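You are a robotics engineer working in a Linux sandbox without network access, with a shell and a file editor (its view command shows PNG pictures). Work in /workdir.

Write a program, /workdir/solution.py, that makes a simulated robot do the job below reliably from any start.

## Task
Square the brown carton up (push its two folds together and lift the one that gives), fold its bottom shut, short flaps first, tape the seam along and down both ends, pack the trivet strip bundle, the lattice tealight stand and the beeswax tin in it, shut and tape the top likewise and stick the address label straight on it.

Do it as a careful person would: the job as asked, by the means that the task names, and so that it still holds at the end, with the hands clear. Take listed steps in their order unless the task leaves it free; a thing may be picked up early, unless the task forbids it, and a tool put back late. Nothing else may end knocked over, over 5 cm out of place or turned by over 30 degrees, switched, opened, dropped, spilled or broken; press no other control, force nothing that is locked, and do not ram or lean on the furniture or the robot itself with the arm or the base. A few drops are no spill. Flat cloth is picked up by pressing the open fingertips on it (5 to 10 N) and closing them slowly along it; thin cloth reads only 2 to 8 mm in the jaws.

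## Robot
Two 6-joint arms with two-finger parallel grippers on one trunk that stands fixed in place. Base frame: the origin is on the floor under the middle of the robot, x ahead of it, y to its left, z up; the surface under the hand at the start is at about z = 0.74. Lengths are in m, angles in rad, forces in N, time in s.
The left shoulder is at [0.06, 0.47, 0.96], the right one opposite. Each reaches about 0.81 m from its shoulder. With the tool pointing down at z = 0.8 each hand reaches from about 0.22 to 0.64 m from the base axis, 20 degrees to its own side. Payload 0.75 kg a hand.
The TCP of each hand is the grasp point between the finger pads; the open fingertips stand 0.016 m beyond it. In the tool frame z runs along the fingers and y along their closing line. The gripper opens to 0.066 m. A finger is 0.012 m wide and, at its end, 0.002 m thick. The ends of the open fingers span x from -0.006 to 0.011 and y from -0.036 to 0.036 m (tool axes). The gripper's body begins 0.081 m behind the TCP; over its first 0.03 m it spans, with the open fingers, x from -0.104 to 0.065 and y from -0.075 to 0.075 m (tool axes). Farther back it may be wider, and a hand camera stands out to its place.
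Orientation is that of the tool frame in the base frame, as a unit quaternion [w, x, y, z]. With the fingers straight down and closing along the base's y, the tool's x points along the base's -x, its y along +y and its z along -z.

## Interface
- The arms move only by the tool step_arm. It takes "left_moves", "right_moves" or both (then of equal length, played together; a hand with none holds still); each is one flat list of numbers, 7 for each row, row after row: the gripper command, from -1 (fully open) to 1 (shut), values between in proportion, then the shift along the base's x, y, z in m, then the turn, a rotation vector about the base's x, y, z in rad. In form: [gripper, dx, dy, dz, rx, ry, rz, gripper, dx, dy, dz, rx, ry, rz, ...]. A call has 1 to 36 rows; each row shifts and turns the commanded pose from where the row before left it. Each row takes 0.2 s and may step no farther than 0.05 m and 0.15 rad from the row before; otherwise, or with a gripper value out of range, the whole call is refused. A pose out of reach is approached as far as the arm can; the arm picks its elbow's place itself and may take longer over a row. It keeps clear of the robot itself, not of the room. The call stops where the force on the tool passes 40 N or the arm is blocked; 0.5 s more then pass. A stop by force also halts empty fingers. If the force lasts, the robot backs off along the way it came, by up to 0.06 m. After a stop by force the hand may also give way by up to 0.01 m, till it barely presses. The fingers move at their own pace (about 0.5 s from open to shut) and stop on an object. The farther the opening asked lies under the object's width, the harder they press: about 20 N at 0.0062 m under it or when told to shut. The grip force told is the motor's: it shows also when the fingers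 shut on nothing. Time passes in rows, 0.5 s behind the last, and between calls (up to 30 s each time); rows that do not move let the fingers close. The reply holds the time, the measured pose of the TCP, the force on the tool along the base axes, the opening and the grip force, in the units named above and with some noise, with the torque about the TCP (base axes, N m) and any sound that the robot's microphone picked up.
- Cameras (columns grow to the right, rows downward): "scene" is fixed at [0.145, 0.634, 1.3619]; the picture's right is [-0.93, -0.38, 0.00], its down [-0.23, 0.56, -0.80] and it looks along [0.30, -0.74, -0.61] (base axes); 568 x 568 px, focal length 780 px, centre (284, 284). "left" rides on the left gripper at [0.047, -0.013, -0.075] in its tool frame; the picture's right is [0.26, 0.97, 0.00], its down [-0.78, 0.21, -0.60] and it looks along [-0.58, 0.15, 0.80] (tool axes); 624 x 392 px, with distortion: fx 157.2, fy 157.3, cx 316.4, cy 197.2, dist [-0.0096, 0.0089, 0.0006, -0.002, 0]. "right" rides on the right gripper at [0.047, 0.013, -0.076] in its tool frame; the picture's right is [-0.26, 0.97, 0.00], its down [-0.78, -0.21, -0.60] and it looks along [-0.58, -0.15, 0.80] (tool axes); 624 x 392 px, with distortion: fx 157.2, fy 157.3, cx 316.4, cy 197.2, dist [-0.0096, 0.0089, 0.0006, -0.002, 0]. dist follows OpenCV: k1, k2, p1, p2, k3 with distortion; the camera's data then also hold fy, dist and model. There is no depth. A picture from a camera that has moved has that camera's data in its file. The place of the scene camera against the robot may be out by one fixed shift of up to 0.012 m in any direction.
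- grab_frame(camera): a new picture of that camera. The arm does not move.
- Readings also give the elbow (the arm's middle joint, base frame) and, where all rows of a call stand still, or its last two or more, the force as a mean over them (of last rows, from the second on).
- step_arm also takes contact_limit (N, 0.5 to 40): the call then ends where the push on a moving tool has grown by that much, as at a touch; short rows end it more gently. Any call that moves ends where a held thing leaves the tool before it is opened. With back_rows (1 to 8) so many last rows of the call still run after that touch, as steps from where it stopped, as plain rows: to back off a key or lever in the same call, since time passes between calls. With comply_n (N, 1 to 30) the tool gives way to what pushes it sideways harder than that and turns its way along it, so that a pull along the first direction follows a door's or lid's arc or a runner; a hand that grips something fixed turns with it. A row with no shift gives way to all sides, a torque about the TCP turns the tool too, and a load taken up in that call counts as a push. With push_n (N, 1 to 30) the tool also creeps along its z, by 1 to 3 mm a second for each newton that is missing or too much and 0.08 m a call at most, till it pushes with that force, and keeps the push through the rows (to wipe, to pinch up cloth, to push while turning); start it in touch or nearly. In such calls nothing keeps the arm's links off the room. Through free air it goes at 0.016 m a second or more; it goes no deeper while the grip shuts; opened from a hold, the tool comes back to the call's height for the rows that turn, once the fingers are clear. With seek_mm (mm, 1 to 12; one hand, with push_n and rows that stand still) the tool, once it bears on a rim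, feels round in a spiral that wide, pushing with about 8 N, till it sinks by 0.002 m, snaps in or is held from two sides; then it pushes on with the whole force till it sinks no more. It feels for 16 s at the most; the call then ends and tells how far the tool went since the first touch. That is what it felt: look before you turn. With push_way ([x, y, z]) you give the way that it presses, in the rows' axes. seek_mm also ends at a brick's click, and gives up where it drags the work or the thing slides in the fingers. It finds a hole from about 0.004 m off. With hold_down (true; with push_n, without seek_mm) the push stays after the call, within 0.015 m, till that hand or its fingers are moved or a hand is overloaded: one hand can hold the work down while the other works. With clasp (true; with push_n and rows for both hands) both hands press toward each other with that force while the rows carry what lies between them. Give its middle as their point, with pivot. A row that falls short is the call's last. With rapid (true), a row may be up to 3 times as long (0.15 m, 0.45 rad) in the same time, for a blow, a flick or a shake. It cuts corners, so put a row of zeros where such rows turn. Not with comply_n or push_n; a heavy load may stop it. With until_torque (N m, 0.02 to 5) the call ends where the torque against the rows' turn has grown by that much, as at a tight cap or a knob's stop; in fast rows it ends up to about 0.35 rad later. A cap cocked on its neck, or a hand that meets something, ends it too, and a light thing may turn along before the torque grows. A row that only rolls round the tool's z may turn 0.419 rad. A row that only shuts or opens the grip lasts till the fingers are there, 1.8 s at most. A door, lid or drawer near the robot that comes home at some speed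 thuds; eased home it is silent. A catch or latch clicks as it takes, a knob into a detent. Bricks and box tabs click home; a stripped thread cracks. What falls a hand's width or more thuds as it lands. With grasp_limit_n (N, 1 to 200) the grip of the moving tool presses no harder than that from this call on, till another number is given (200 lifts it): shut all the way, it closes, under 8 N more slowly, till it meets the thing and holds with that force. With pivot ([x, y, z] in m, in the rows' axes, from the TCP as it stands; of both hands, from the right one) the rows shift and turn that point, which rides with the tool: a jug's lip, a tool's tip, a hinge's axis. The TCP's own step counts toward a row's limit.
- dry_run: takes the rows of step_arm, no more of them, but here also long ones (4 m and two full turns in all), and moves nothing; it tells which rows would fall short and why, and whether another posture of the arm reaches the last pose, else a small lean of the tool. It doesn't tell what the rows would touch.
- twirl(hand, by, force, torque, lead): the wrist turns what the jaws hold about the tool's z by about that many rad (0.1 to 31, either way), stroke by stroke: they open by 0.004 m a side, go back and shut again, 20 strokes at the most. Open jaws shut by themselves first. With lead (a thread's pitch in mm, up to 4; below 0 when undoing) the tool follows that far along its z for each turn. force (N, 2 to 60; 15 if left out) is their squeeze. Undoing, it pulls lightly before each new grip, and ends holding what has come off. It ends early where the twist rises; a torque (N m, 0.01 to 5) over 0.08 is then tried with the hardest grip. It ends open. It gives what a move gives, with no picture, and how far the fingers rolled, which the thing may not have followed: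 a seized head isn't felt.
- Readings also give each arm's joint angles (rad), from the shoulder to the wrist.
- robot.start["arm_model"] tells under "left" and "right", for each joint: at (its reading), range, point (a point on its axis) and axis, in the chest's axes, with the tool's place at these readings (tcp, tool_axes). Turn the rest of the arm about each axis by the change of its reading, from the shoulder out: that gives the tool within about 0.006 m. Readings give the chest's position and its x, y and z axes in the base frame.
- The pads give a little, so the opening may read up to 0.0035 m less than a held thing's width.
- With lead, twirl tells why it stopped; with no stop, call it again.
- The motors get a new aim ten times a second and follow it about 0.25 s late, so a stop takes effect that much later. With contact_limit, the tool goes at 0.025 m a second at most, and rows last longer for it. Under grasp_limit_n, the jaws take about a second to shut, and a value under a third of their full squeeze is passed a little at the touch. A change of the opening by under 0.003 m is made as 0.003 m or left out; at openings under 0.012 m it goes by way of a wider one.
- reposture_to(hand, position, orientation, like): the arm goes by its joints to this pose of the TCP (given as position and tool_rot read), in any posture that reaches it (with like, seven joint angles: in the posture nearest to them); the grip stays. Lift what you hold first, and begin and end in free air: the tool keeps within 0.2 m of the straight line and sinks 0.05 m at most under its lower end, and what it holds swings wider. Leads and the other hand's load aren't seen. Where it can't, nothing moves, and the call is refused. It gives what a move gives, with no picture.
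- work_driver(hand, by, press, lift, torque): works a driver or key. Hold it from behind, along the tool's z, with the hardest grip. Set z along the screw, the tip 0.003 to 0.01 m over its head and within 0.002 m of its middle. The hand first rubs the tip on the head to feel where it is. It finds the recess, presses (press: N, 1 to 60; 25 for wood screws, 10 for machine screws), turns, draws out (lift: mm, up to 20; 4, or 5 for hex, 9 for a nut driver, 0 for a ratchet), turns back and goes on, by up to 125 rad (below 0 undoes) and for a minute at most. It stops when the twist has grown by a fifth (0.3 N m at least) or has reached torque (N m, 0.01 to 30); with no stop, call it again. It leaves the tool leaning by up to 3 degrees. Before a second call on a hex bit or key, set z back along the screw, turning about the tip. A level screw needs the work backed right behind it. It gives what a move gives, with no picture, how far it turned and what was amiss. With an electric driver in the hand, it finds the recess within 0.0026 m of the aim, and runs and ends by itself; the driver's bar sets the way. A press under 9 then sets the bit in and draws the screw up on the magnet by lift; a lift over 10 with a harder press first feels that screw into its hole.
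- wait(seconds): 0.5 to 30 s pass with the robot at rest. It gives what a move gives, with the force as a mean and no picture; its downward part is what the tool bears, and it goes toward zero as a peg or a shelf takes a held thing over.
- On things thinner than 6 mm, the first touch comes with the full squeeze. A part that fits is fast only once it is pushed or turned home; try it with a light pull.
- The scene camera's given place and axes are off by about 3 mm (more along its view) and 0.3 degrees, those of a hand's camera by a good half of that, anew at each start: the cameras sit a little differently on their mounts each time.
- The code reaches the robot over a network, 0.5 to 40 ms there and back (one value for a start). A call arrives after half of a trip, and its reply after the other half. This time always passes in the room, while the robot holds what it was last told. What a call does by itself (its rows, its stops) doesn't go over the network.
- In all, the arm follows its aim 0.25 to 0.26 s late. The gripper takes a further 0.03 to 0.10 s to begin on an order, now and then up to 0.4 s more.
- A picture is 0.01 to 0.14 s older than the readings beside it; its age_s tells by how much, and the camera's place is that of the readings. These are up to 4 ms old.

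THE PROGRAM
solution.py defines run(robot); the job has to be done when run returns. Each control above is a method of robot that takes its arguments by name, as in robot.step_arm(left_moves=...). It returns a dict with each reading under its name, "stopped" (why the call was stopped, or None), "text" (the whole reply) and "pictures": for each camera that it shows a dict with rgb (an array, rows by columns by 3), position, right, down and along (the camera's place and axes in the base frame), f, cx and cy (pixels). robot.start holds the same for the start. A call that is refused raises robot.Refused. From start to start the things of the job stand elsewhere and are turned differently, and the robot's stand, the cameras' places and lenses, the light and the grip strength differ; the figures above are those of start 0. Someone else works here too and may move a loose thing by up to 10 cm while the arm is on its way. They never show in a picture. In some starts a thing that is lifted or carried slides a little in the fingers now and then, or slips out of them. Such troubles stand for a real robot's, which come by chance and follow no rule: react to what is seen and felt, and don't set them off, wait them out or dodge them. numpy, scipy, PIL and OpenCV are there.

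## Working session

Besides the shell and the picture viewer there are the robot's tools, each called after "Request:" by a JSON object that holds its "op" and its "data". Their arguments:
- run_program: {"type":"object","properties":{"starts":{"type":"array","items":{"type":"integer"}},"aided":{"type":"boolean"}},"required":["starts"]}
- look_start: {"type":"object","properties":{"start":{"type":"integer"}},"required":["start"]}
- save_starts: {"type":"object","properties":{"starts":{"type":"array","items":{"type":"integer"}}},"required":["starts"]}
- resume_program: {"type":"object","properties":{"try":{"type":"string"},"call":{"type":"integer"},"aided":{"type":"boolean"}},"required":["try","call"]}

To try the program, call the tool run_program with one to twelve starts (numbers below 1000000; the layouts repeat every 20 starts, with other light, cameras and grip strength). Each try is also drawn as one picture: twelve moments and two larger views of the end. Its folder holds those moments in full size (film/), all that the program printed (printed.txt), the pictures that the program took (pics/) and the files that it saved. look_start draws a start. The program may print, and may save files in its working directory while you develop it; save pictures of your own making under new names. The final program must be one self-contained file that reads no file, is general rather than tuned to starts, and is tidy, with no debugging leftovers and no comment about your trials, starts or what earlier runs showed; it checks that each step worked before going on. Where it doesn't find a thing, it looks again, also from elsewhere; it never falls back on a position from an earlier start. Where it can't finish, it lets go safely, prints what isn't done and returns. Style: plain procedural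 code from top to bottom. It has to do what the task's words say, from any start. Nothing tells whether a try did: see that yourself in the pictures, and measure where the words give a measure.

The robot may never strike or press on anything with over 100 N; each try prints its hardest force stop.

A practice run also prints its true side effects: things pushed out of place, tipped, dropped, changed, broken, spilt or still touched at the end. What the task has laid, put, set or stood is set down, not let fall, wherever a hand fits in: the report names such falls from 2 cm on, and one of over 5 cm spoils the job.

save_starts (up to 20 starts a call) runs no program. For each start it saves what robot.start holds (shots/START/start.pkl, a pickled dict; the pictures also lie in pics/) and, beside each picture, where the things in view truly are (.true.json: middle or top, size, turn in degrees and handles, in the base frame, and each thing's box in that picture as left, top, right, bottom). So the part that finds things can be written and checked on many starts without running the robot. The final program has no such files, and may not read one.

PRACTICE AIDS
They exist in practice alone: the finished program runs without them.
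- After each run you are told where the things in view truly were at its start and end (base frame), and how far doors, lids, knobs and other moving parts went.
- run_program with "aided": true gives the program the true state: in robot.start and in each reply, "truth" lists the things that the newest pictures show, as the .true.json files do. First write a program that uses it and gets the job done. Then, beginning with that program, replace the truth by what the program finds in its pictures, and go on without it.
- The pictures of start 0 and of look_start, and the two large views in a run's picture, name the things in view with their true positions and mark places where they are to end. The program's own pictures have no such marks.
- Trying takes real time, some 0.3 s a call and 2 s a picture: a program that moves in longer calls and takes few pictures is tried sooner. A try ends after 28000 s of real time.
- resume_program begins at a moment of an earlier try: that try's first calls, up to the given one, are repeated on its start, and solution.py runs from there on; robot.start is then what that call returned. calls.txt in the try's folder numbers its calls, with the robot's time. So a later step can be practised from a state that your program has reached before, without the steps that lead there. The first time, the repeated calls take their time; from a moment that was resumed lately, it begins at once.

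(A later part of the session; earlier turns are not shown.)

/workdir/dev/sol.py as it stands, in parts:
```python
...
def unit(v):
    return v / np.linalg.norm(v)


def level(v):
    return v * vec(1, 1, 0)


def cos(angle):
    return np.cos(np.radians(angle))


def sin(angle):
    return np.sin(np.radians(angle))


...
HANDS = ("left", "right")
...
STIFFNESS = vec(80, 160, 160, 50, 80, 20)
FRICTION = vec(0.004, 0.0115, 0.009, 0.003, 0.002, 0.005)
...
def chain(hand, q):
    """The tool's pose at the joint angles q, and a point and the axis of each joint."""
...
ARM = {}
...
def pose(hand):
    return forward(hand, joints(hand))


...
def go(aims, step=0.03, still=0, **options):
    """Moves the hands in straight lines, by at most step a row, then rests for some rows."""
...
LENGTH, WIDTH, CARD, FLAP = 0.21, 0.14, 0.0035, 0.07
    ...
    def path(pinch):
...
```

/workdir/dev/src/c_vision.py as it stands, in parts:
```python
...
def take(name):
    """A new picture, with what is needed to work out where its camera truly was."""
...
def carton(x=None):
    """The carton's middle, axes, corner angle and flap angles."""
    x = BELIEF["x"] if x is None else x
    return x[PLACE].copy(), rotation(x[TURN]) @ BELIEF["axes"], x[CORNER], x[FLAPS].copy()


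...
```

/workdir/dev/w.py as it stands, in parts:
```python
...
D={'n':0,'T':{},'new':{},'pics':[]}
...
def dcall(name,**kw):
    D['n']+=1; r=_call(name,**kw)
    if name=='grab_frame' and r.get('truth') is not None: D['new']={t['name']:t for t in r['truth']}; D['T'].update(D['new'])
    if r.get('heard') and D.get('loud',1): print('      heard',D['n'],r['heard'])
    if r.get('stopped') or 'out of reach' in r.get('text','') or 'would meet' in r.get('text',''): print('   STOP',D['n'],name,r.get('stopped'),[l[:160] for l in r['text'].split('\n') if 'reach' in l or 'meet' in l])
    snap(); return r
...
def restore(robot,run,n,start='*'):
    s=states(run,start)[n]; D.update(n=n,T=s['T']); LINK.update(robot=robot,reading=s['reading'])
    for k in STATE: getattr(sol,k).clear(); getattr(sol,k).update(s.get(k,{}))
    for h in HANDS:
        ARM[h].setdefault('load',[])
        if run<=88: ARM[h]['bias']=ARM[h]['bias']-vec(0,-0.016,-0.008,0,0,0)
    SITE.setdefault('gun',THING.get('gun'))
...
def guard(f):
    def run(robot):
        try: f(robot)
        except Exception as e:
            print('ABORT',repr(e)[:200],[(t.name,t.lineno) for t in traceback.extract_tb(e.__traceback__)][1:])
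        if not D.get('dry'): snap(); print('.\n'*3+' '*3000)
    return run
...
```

Request:
{"op": "resume_program", "data": {"try": "109_start65", "call": 91, "aided": true}}

```text
start 65: the program ran to its end; ended at 197 s after 3 calls; force stops 1, the hardest at 40 N; side effects: order carton is still touched; picture: runs/114_start65/film.png
truly, at the start (base frame, m): brown carton middle [0.272, -0.1, 0.742], turned -79.0 degrees; trivet strip bundle middle [0.411, 0.157, 0.749], turned 84.0 degrees; brown carton inside top [0.228, -0.108, 0.813], turned -79.0 degrees; lattice tealight stand middle [0.438, 0.007, 0.76], turned 8.0 degrees; beeswax tin middle [0.339, 0.095, 0.75], turned -4.0 degrees; address label middle [0.526, 0.139, 0.815], turned -73.0 degrees; brown carton left top flap middle [0.346, -0.05, 0.748], turned to 0.0 degrees (shut 90.0, open 0.0); brown carton front top flap middle [0.357, -0.084, 0.742], turned to 0.0 degrees (shut 90.0, open 0.0); brown carton left wall middle [0.265, -0.065, 0.748], turned to 2.0 degrees (shut 90.0, open 0.0); brown carton back top flap middle [0.382, -0.221, 0.751], turned to 0.0 degrees (shut 90.0, open 0.0); brown carton back wall middle [0.297, -0.237, 0.751], turned to 178.0 degrees (shut 90.0, open 0.0); brown carton left bottom flap middle [0.184, -0.08, 0.748], turned to 0.0 degrees (shut 90.0, open 0.0); brown carton front bottom flap middle [0.187, -0.115, 0.742], turned to 0.0 degrees (shut 90.0, open 0.0); brown carton back bottom flap middle [0.212, -0.253, 0.751], turned to 0.0 degrees (shut 90.0, open 0.0); label feeder middle [0.551, 0.147, 0.777], turned -73.0 degrees; leaflet middle [0.713, -0.184, 0.873], turned -91.0 degrees
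truly, at the end (base frame, m): brown carton middle [0.314, -0.184, 0.744], turned -91.0 degrees; trivet strip bundle middle [0.398, 0.148, 0.749], turned -90.0 degrees; brown carton inside top [0.269, -0.182, 0.815], turned -91.0 degrees; lattice tealight stand middle [0.438, 0.007, 0.76], turned 8.0 degrees; beeswax tin middle [0.339, 0.095, 0.75], turned -4.0 degrees; address label middle [0.526, 0.139, 0.815], turned -73.0 degrees; brown carton left wall middle [0.315, -0.148, 0.752], turned to 4.5 degrees (shut 90.0, open 0.0); brown carton right wall middle [0.311, -0.359, 0.752], turned to 4.5 degrees (shut 90.0, open 0.0); brown carton left top flap middle [0.397, -0.15, 0.752], turned to 0.0 degrees (shut 90.0, open 0.0); brown carton back wall middle [0.311, -0.323, 0.761], turned to 175.5 degrees (shut 90.0, open 0.0); brown carton right bottom flap middle [0.228, -0.357, 0.752], turned to 0.0 degrees (shut 90.0, open 0.0); brown carton left bottom flap middle [0.232, -0.147, 0.752], turned to -0.0 degrees (shut 90.0, open 0.0); brown carton front top flap middle [0.4, -0.185, 0.744], turned to 0.0 degrees (shut 90.0, open 0.0); brown carton back top flap middle [0.398, -0.325, 0.761], turned to 0.0 degrees (shut 90.0, open 0.0); brown carton back bottom flap middle [0.225, -0.322, 0.761], turned to -0.0 degrees (shut 90.0, open 0.0); brown carton front bottom flap middle [0.228, -0.182, 0.744], turned to 0.3 degrees (shut 90.0, open 0.0)
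truly, parts that move: brown carton left top flap turns from 90 (shut) to 0 (open) degrees: 0 at the start, 0 to 0 on the way, 0 at the end; brown carton front top flap turns from 90 (shut) to 0 (open) degrees: 0 at the start, 0 to 0 on the way, 0 at the end; brown carton left wall turns from 90 (shut) to 0 (open) degrees: 2 at the start, 2 to 4.5 on the way, 4.5 at the end; brown carton back top flap turns from 90 (shut) to 0 (open) degrees: 0 at the start, 0 to 0 on the way, 0 at the end; brown carton back wall turns from 90 (shut) to 0 (open) degrees: 178 at the start, 175.5 to 178 on the way, 175.5 at the end; brown carton left bottom flap turns from 90 (shut) to 0 (open) degrees: 0 at the start, 0 to 0 on the way, -0 at the end; brown carton front bottom flap turns from 90 (shut) to 0 (open) degrees: 0 at the start, 0 to 0.3 on the way, 0.3 at the end; brown carton back bottom flap turns from 90 (shut) to 0 (open) degrees: 0 at the start, 0 to 0 on the way, -0 at the end
stopped in row 6 (left hand): the force on the tool passed its limit at 40 N (the readings are from after the stop); the commanded pose is now the measured one
left [0.3162, -0.0701, 0.7469] [-1.0, 1.1, 1.0] [-0.05, 0.02, -0.07] [1.023, 0.88, 0.0, 1.408, 0.836, 0.438, 0.222]
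right [0.314, -0.4342, 0.776] [1.0, -0.5, -2.5] [0.1, 0.03, -0.02] [-0.344, 0.401, 0.0, 2.403, 0.911, 0.859, -1.084]
[('brown carton', [0.314, -0.184, 0.744]), ('brown carton back wall', [0.311, -0.323, 0.761])]
[('brown carton', [0.314, -0.184, 0.744]), ('brown carton back wall', [0.311, -0.323, 0.761])]
[('brown carton', [0.314, -0.184, 0.744]), ('brown carton back wall', [0.311, -0.323, 0.761])]
```

```bash
cd /workdir && cat runs/105_start5[45]/printed.txt | cut -c1-140; for s in 54 55; do grep -n -m1 -B22 reposture runs/105_start$s/calls.txt | cut -d- -f2- | sed 's/step_arm/S/; s/grab_frame/G/; s/ s / /' | tr '\n' ';'; echo; done
cat > solution.py <<'E'
import sys; sys.path.insert(0,'/workdir/dev')
from w import *
def main(robot):
    restore(robot,112,89,'65'); c=sol.call
    def one(name,**kw):
        n=len(kw['left_moves'])//7; print('rows',np.round(np.reshape(kw['left_moves'],(-1,7)),4))
        for k in range(n):
            r=c(name,**{a:v[7*k:7*k+7] for a,v in kw.items()}); print(k,r['left_position'],r['left_force'],r['right_position'],r['right_force'])
            if r['stopped']: break
        return r
    sol.call=one
    go({'left':(None,None,None,ARM['left']['push']*[1.4,1.4,1]),'right':(ARM['right']['p']+0.012*Z,None,None,ARM['right']['push']*1.4)},step=0.004,still=2)
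run=guard(main)
E
```

```text
Trying again, as a move was cut short (stopped in row 2 (left hand): the force on the tool passed its limit at 40 N (the readings are from a
Trying again, as the tape gun is not in the hand as it should be.
Trying again, as the tape gun has been moved.
Trying again, as a move was cut short (stopped in row 3 (left hand): the force on the tool passed its limit at 44 N (the readings are from a
92 207.9 S;93 207.9 G;94 207.9 G;95 211.3 S;96 212.0 S;97 212.7 S;98 213.9 S;99 215.0 S;100 216.3 S;101 217.7 S;102 218.8 S;103 220.1 S;104 221.4 S;105 222.6 S;106 224.0 S;107 225.4 S;108 226.4 S;109 228.1 S;110 229.2 S;111 230.8 S;112 233.3 S;113 235.0 S;114:114 235.8 reposture_to;
94 211.1 S;95 214.2 S;96 215.0 S;97 218.3 S;98 218.4 G;99 220.8 S;100 222.0 S;101 225.7 S;102 226.7 S;103 228.6 S;104 228.6 G;105 236.9 S;106 240.1 S;107 240.1 G;108 240.2 G;109 243.7 S;110 244.4 S;111 245.1 S;112 246.5 S;113 248.0 S;114 250.4 S;115 251.7 S;116:116 252.5 reposture_to;
```

Request:
{"op": "resume_program", "data": {"try": "109_start65", "call": 90, "aided": true}}

```text
start 65: the program ran to its end; ended at 199 s after 4 calls; force stops 1, the hardest at 40 N; side effects: order carton is still touched; picture: runs/115_start65/film.png
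truly, at the start (base frame, m): brown carton middle [0.272, -0.1, 0.742], turned -79.0 degrees; trivet strip bundle middle [0.411, 0.157, 0.749], turned 84.0 degrees; brown carton inside top [0.228, -0.108, 0.813], turned -79.0 degrees; lattice tealight stand middle [0.438, 0.007, 0.76], turned 8.0 degrees; beeswax tin middle [0.339, 0.095, 0.75], turned -4.0 degrees; address label middle [0.526, 0.139, 0.815], turned -73.0 degrees; brown carton left top flap middle [0.346, -0.05, 0.748], turned to 0.0 degrees (shut 90.0, open 0.0); brown carton front top flap middle [0.357, -0.084, 0.742], turned to 0.0 degrees (shut 90.0, open 0.0); brown carton left wall middle [0.265, -0.065, 0.748], turned to 2.0 degrees (shut 90.0, open 0.0); brown carton back top flap middle [0.382, -0.221, 0.751], turned to 0.0 degrees (shut 90.0, open 0.0); brown carton back wall middle [0.297, -0.237, 0.751], turned to 178.0 degrees (shut 90.0, open 0.0); brown carton left bottom flap middle [0.184, -0.08, 0.748], turned to 0.0 degrees (shut 90.0, open 0.0); brown carton front bottom flap middle [0.187, -0.115, 0.742], turned to 0.0 degrees (shut 90.0, open 0.0); brown carton back bottom flap middle [0.212, -0.253, 0.751], turned to 0.0 degrees (shut 90.0, open 0.0); label feeder middle [0.551, 0.147, 0.777], turned -73.0 degrees; leaflet middle [0.713, -0.184, 0.873], turned -91.0 degrees
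truly, at the end (base frame, m): brown carton middle [0.309, -0.188, 0.743], turned -90.0 degrees; trivet strip bundle middle [0.398, 0.148, 0.749], turned -90.0 degrees; brown carton inside top [0.265, -0.188, 0.815], turned -90.0 degrees; lattice tealight stand middle [0.438, 0.007, 0.76], turned 8.0 degrees; beeswax tin middle [0.339, 0.095, 0.75], turned -4.0 degrees; address label middle [0.526, 0.139, 0.815], turned -73.0 degrees; brown carton left wall middle [0.309, -0.152, 0.753], turned to 5.3 degrees (shut 90.0, open 0.0); brown carton right wall middle [0.309, -0.363, 0.75], turned to 5.3 degrees (shut 90.0, open 0.0); brown carton left top flap middle [0.391, -0.152, 0.752], turned to 0.0 degrees (shut 90.0, open 0.0); brown carton back wall middle [0.309, -0.327, 0.76], turned to 174.7 degrees (shut 90.0, open 0.0); brown carton right bottom flap middle [0.226, -0.363, 0.75], turned to -0.0 degrees (shut 90.0, open 0.0); brown carton left bottom flap middle [0.226, -0.152, 0.753], turned to -0.0 degrees (shut 90.0, open 0.0); brown carton front top flap middle [0.395, -0.188, 0.742], turned to 0.1 degrees (shut 90.0, open 0.0); brown carton back top flap middle [0.395, -0.327, 0.759], turned to 0.0 degrees (shut 90.0, open 0.0); brown carton back bottom flap middle [0.223, -0.327, 0.76], turned to -0.0 degrees (shut 90.0, open 0.0); brown carton front bottom flap middle [0.222, -0.188, 0.743], turned to 0.1 degrees (shut 90.0, open 0.0)
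truly, parts that move: brown carton left top flap turns from 90 (shut) to 0 (open) degrees: 0 at the start, 0 to 0 on the way, 0 at the end; brown carton front top flap turns from 90 (shut) to 0 (open) degrees: 0 at the start, 0 to 0.1 on the way, 0.1 at the end; brown carton left wall turns from 90 (shut) to 0 (open) degrees: 2 at the start, 2 to 5.3 on the way, 5.3 at the end; brown carton back top flap turns from 90 (shut) to 0 (open) degrees: 0 at the start, 0 to 0 on the way, 0 at the end; brown carton back wall turns from 90 (shut) to 0 (open) degrees: 178 at the start, 174.7 to 178 on the way, 174.7 at the end; brown carton left bottom flap turns from 90 (shut) to 0 (open) degrees: 0 at the start, 0 to 0 on the way, -0 at the end; brown carton front bottom flap turns from 90 (shut) to 0 (open) degrees: 0 at the start, 0 to 0.1 on the way, 0.1 at the end; brown carton back bottom flap turns from 90 (shut) to 0 (open) degrees: 0 at the start, 0 to 0 on the way, -0 at the end
```

```bash
cd /workdir && head -12 runs/115_start65/printed.txt | cut -c1-220; python3 - <<'E'
import sys; sys.path.insert(0,'/workdir/dev')
from w import *
restore(None,112,89,'65'); h='left'; q=ARM[h]['q']; print(q,ARM[h]['way'])
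p,R,pts,ax=chain(h,q); J=np.vstack([np.cross(ax,p-pts).T,ax.T])
print(np.linalg.inv(J.T)[:3]*(STIFFNESS*FRICTION))
print('K lin',np.linalg.inv(J[:3]@np.diag(1/STIFFNESS)@J[:3].T)/1000)
print('K full',(np.linalg.inv(J.T)@np.diag(STIFFNESS)@np.linalg.inv(J))[:3]/1000)
E
```

```text
rows [[ 1.     -0.0014 -0.0017  0.0014 -0.0032 -0.0008 -0.0023]
 [ 1.     -0.0015 -0.0017  0.0014 -0.0032 -0.0008 -0.0023]
 [ 1.     -0.0015 -0.0016  0.0014 -0.0032 -0.0008 -0.0023]
 [ 1.     -0.0015 -0.0016  0.0014 -0.0032 -0.0008 -0.0023]
 [ 1.      0.      0.      0.      0.      0.      0.    ]
 [ 1.      0.      0.      0.      0.      0.      0.    ]]
0 [0.3181, -0.0695, 0.7466] [-0.2, 18.0, 7.7] [0.3147, -0.4342, 0.7642] [1.6, -14.9, -0.6]
1 [0.3181, -0.0696, 0.7466] [0.7, 18.4, 6.4] [0.3146, -0.4342, 0.7674] [3.5, -15.8, -5.6]
2 [0.3181, -0.0696, 0.7466] [-1.7, 21.0, 7.3] [0.3147, -0.4342, 0.7714] [2.7, -15.1, -4.8]
   STOP 93 step_arm stopped in row 1 (left hand): the force on the tool passed its limit at 40 N (the readings are from after the stop); the commanded pose is now the measured one []
3 [0.3093, -0.0738, 0.7471] [-1.2, 6.0, 1.5] [0.3136, -0.4383, 0.7732] [-1.0, -3.9, -2.0]
ABORT RuntimeError('a move was cut short (stopped in row 1 (left hand): the force on the tool passed its limit at 40 N (the readings are from after the stop); the commanded pose is now the measured one)') [('main', 12), 
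[-1.0039  0.8692  1.4129 -0.9088  0.4406 -0.2444] [-1.  1. -1.  1.  1. -1.]
[[ 0.5456  2.6087 -4.4454  0.3333  0.3272 -0.1226]
 [ 0.3473 -4.0976  6.9826 -0.7124 -0.1541  0.6035]
 [ 0.     -4.187   0.798   0.432   0.1693 -0.3184]]
K lin [[ 0.5529 -0.8074 -0.523 ]
 [-0.8074  2.0767  1.1691]
 [-0.523   1.1691  1.0139]]
K full [[ 2.6903 -3.5855 -0.2188  0.882   0.5039 -0.3698]
 [-3.5855  6.5803  0.0911 -1.8356 -0.5401  0.2854]
 [-0.2188  0.0911  1.5846  0.6599 -0.0256  0.0941]]
```

```bash
cd /workdir && cat > solution.py <<'E'
import sys; sys.path.insert(0,'/workdir/dev')
from w import *
def main(robot):
    restore(robot,112,89,'65'); c=sol.call
    def one(name,**kw):
        n=len(kw['left_moves'])//7
        for k in range(n):
            r=c(name,**{a:v[7*k:7*k+7] for a,v in kw.items()}); print(k,r['left_position'],r['left_force'],r['right_position'],r['right_force'])
            if r['stopped']: break
        return r
    sol.call=one
    go({'left':(None,None,None,ARM['left']['push']),'right':(ARM['right']['p']+0.012*Z,None,None,ARM['right']['push']*1.4)},step=0.004,still=2)
    u=unit(level(carton()[1][:,0])); anchor,lifter=HANDS
    base, start = pose(anchor)[0], pose(lifter)[0]
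    def arc(angle):
        return start + WIDTH * ((cos(angle) - cos(7)) * u + (sin(angle) - sin(7)) * Z)
    for angle, force in ((12, 10), (20, 7), (35, 5)):
        push = force * unit(arc(angle) - base)
        go({anchor: (base, None, None, push - 4 * Z), lifter: (arc(angle), None, None, -push)}, step=0.008)
    take('right'); print([(k,v['centre']) for k,v in D['new'].items() if k=='brown carton back wall'])
run=guard(main)
E
```

```text
(no output)
```

Request:
{"op": "resume_program", "data": {"try": "109_start65", "call": 90, "aided": true}}

```text
start 65: the program ran to its end; ended at 200 s after 6 calls; force stops 1, the hardest at 40 N; side effects: order carton is still touched; picture: runs/116_start65/film.png
truly, at the start (base frame, m): brown carton middle [0.272, -0.1, 0.742], turned -79.0 degrees; trivet strip bundle middle [0.411, 0.157, 0.749], turned 84.0 degrees; brown carton inside top [0.228, -0.108, 0.813], turned -79.0 degrees; lattice tealight stand middle [0.438, 0.007, 0.76], turned 8.0 degrees; beeswax tin middle [0.339, 0.095, 0.75], turned -4.0 degrees; address label middle [0.526, 0.139, 0.815], turned -73.0 degrees; brown carton left top flap middle [0.346, -0.05, 0.748], turned to 0.0 degrees (shut 90.0, open 0.0); brown carton front top flap middle [0.357, -0.084, 0.742], turned to 0.0 degrees (shut 90.0, open 0.0); brown carton left wall middle [0.265, -0.065, 0.748], turned to 2.0 degrees (shut 90.0, open 0.0); brown carton back top flap middle [0.382, -0.221, 0.751], turned to 0.0 degrees (shut 90.0, open 0.0); brown carton back wall middle [0.297, -0.237, 0.751], turned to 178.0 degrees (shut 90.0, open 0.0); brown carton left bottom flap middle [0.184, -0.08, 0.748], turned to 0.0 degrees (shut 90.0, open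 0.0); brown carton front bottom flap middle [0.187, -0.115, 0.742], turned to 0.0 degrees (shut 90.0, open 0.0); brown carton back bottom flap middle [0.212, -0.253, 0.751], turned to 0.0 degrees (shut 90.0, open 0.0); label feeder middle [0.551, 0.147, 0.777], turned -73.0 degrees; leaflet middle [0.713, -0.184, 0.873], turned -91.0 degrees
truly, at the end (base frame, m): brown carton middle [0.314, -0.183, 0.744], turned -91.0 degrees; trivet strip bundle middle [0.398, 0.148, 0.749], turned -90.0 degrees; brown carton inside top [0.269, -0.181, 0.815], turned -91.0 degrees; lattice tealight stand middle [0.438, 0.007, 0.76], turned 8.0 degrees; beeswax tin middle [0.339, 0.095, 0.75], turned -4.0 degrees; address label middle [0.526, 0.139, 0.815], turned -73.0 degrees; brown carton left wall middle [0.314, -0.148, 0.752], turned to 4.4 degrees (shut 90.0, open 0.0); brown carton right wall middle [0.311, -0.358, 0.752], turned to 4.4 degrees (shut 90.0, open 0.0); brown carton left top flap middle [0.397, -0.149, 0.752], turned to 0.0 degrees (shut 90.0, open 0.0); brown carton back wall middle [0.311, -0.323, 0.761], turned to 175.6 degrees (shut 90.0, open 0.0); brown carton right bottom flap middle [0.228, -0.357, 0.752], turned to 0.0 degrees (shut 90.0, open 0.0); brown carton left bottom flap middle [0.232, -0.146, 0.752], turned to -0.0 degrees (shut 90.0, open 0.0); brown carton front top flap middle [0.4, -0.185, 0.744], turned to 0.0 degrees (shut 90.0, open 0.0); brown carton back top flap middle [0.398, -0.324, 0.761], turned to 0.0 degrees (shut 90.0, open 0.0); brown carton back bottom flap middle [0.225, -0.321, 0.761], turned to -0.0 degrees (shut 90.0, open 0.0); brown carton front bottom flap middle [0.227, -0.182, 0.744], turned to 0.1 degrees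 (shut 90.0, open 0.0)
truly, parts that move: brown carton left top flap turns from 90 (shut) to 0 (open) degrees: 0 at the start, 0 to 0 on the way, 0 at the end; brown carton front top flap turns from 90 (shut) to 0 (open) degrees: 0 at the start, 0 to 0 on the way, 0 at the end; brown carton left wall turns from 90 (shut) to 0 (open) degrees: 2 at the start, 2 to 6.9 on the way, 4.4 at the end; brown carton back top flap turns from 90 (shut) to 0 (open) degrees: 0 at the start, 0 to 0 on the way, 0 at the end; brown carton back wall turns from 90 (shut) to 0 (open) degrees: 178 at the start, 173.1 to 178 on the way, 175.6 at the end; brown carton left bottom flap turns from 90 (shut) to 0 (open) degrees: 0 at the start, 0 to 0 on the way, -0 at the end; brown carton front bottom flap turns from 90 (shut) to 0 (open) degrees: 0 at the start, 0 to 0.1 on the way, 0.1 at the end; brown carton back bottom flap turns from 90 (shut) to 0 (open) degrees: 0 at the start, 0 to 0 on the way, -0 at the end
```

```bash
cd /workdir && head -24 runs/116_start65/printed.txt | cut -c1-220
```

```text
0 [0.3176, -0.0689, 0.7467] [-4.2, 22.3, 8.9] [0.3145, -0.4338, 0.7644] [1.2, -14.6, 0.8]
1 [0.3176, -0.0689, 0.7466] [-4.2, 22.2, 8.8] [0.3145, -0.4338, 0.768] [4.1, -14.4, -5.0]
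2 [0.3177, -0.069, 0.7466] [-4.4, 22.9, 8.7] [0.3142, -0.4336, 0.7708] [3.1, -16.7, -5.2]
3 [0.3177, -0.069, 0.7466] [-3.1, 22.6, 8.0] [0.3129, -0.4331, 0.7741] [0.4, -15.7, -3.5]
4 [0.3166, -0.0692, 0.7466] [-2.7, 19.4, 7.2] [0.3135, -0.4331, 0.7756] [2.1, -14.0, -2.4]
   STOP 95 step_arm stopped in row 1 (left hand): the force on the tool passed its limit at 40 N (the readings are from after the stop); the commanded pose is now the measured one []
5 [0.316, -0.0699, 0.7467] [-0.1, 0.2, 1.3] [0.314, -0.4338, 0.7758] [0.5, -0.3, -2.7]
ABORT RuntimeError('a move was cut short (stopped in row 1 (left hand): the force on the tool passed its limit at 40 N (the readings are from after the stop); the commanded pose is now the measured one)') [('main', 12), 
.
.
.
                                                                                                                                                                                                                            
```

```bash
cd /workdir && dev/final && cp dev/final.py solution.py; cat > dev/ends.py <<'E'
"""montage of a run's starts: bottom tape (scene or hand picture) and the last pictures"""
import sys,glob,cv2,numpy as np
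run=int(sys.argv[1]); rows=[]
for s in sys.argv[2:]:
    d=f'/workdir/runs/{run:03d}_start{s}'; f=cv2.imread(d+'/film.png'); last=sorted(glob.glob(d+'/film/*.png'))[-1]
    a=cv2.resize(cv2.imread(last),(330,330),interpolation=cv2.INTER_AREA)
    P=sorted(glob.glob(d+'/pics/*_[lr]*.png'),key=lambda p:int(p.split('/')[-1].split('_')[0]))
    b=[cv2.resize(cv2.imread(p),(525,330),interpolation=cv2.INTER_AREA) for p in P[-2:]]
    r=np.hstack([a]+b); cv2.putText(r,s,(5,20),0,0.7,(0,255,255),2); rows.append(r)
cv2.imwrite('/tmp/m.png',np.vstack(rows))
E
python3 dev/ends.py 109 61 62 63 65; cat dev/src/h_tape.py | sed -n 150,283p
```

```text
        raise RuntimeError("the tape gun's roll is not where it seemed to be")
    go({"right": (path[1][0] + 0.035 * Z,)})
    settle("right", within=0.002)
    go({"right": path[1]}, step=0.005, free=False)
    go({"right": (None, None, 0)}, still=3)
    go({"right": path[2]}, step=0.015, free=False)
    play({"right": path[3:-1]})
    go({"right": path[-1]}, step=0.015, free=False)
    play({"right": tipping}, free=False)
    go({"right": (None, None, OPEN)}, still=3)
    go({"right": tipped(68, side, 0.07)}, step=0.01)
    shift({"right": 0.1 * Z})
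    THING["gun"] = level(edge) - vec(0.11, 0.1, 0), 0


def fetch_gun():
    """Brings a gun that has been dropped or moved back to its place."""
    for _ in range(4):
        search_for("gun")
        if LIE["gun"] in ON_ROLL:
            lay_gun_flat()
        elif gun_lean()[0] > 0.002 or not drag_gun():
            take_gun()
            return put_gun()
    raise RuntimeError("the tape gun could not be brought back")


def on_seam(ahead, up):
    """The point so far to the right of the upper seam's middle and so high above it."""
    return carton()[0] + ahead * seamwise() + (LID + up) * Z


def seamwise():
    return unit(level(outward(carton()[1], "right")))


def gun_aim(ahead, up, lean, push=NIL):
    """Puts the roller's middle at a point by the seam, with the handle leaning to the right."""
    head, roll = -cos(lean) * Z - sin(lean) * seamwise(), sin(lean) * Z - cos(lean) * seamwise()
    p, axes = in_hand(GUN["state"])
    swung = unit(axes[:, 0] * vec(1, 0, 1))
    R = np.column_stack([head, roll, np.cross(head, roll)]) @ np.array([swung, Y, np.cross(swung, Y)])
    return on_seam(ahead, up) - R @ (p + axes @ ROLLER), R, 0, push


def holding_aim(ahead, up, push=NIL):
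    """Puts the left fingertips on both sides of a point by the seam."""
    return *tip_at(on_seam(ahead, up), frame(seamwise() - Z, Z)), 0.054, push


def hold_flaps():
    reach({"left": [(*holding_aim(-0.1, 0.08)[:2], OPEN), holding_aim(-0.08, 0), holding_aim(-0.13, -0.05)]})
    look("left", slide=0.001)
    go({"left": holding_aim(-0.08, 0.055)})
    settle("left", within=0.002)
    for up, force in ((0.035, 1), (0.02, 5), (0.002, 9)):
        go({"left": holding_aim(-0.08, up, -force * Z)}, step=0.008, free=False)
    expect(flaps=dict.fromkeys(upper_flaps(), 90))
    look("left", slide=0.003)
    if fingertips("left")[2] > on_seam(0, 0.008)[2]:
        raise RuntimeError("the long flaps would not lie flat")


def tape_along(force):
    """Rolls from the middle of the seam out over its right end."""
    go({"right": gun_aim(0.02, 0.04, 18)}, step=0.02)
    measure_gun()
    go({"right": gun_aim(-0.002, 0.024, 18)}, step=0.015)
    settle("right", within=0.002)
    go({"right": gun_aim(-0.002, ROLLER_RADIUS, 18, -2 * Z)}, step=0.005, free=False)
    go({"right": gun_aim(-0.002, ROLLER_RADIUS, 18, -force * Z)}, still=1)
    up = ROLLER_RADIUS + lag("right")[2]
    play({"right": [gun_aim(x, up, 18 - 60 * x, -force * Z) for x in np.r_[-0.002, -0.002:0.135:0.005]]})
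    go({"right": gun_aim(0.15, 0.015, 20)}, step=0.01, free=False)


def tape_down(force):
    """Rolls down the right end wall while the left hand backs the other one."""
    def aims(depth, back, push):
        return {"left": holding_aim(-END - 0.006 - back, -0.036, push * seamwise()),
                "right": gun_aim(END + ROLLER_RADIUS + back + felt, -depth, 88, -push * seamwise())}

    felt = 0
    go({"right": gun_aim(0.15, 0.01, 55)})
    go({"right": aims(0.012, 0.022, 0)["right"]})
    go({"left": holding_aim(-0.08, 0.015)}, free=False)
    go({"left": holding_aim(-0.135, 0.015)})
    go({"left": aims(0, 0.012, 0)["left"]})
    for depth in (0.019, 0.015):
        measure_gun()
        go(aims(depth, 0.009, 0), step=0.01, free=False)
        settle(*HANDS, within=0.002)
        go(aims(depth, 0, 1), step=0.004, free=False)
        go(aims(depth, 0, force), still=1)
        felt += (lag("right") - lag("left")) @ seamwise()
    measure_gun()
    go(aims(0.05, 0, force), step=0.004)
    go(aims(0.045, 0.02, 0), step=0.01, free=False)
    go({"right": gun_aim(0.22, -0.02, 50)}, step=0.02)


def bare_spots(picture):
    """How many pieces of the seam's right half, and of the wall below it, show no tape."""
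    across = np.cross(Z, seamwise()) * vec(-0.045, 0.045, -0.015, -0.006, 0.006, 0.015)[:, None]
    middles = [on_seam(x, 0) for x in np.arange(0.009, END, 0.0184)] + [on_seam(END, -z) for z in (0.013, 0.028, 0.044)]
    eye, axes = camera_pose(picture)
    rgb = lookup(picture["rgb"].astype("f4") + 3, project(picture, (np.array(middles)[:, None] + across - eye) @ axes))
    warmth = np.log(rgb[..., 0] / rgb[..., 2])
    print('   tape',(np.sort(warmth[:, 2:])[:, -2] - warmth[:, :2].min(1)).round(2))
    return np.count_nonzero(np.sort(warmth[:, 2:])[:, -2] - warmth[:, :2].min(1) < 0.3)


def tape_half():
    """Tapes the right half of the upper seam and down the end wall, again if tape is missing."""
    go_home(*HANDS)
    for force in (7.5, 9, 10.5):
        hold_flaps()
        if not GUN:
            take_gun()
            go({"right": (drawn_in(ARM["right"]["p"]),)}, step=0.025)
        go({"right": gun_aim(0.28, 0.04, 8)}, step=0.025)
        tape_along(force)
        tape_down(force)
        go({"right": gun_aim(0.29, TABLE + 0.05 - on_seam(0, 0)[2], 8), "left": holding_aim(-0.16, 0.06)}, step=0.02)
        bare = bare_spots(look("right", slide=0.004)[0])
        if not bare:
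            break
    put_gun()
    if bare > 1:
        raise RuntimeError("the tape would not stick")
```

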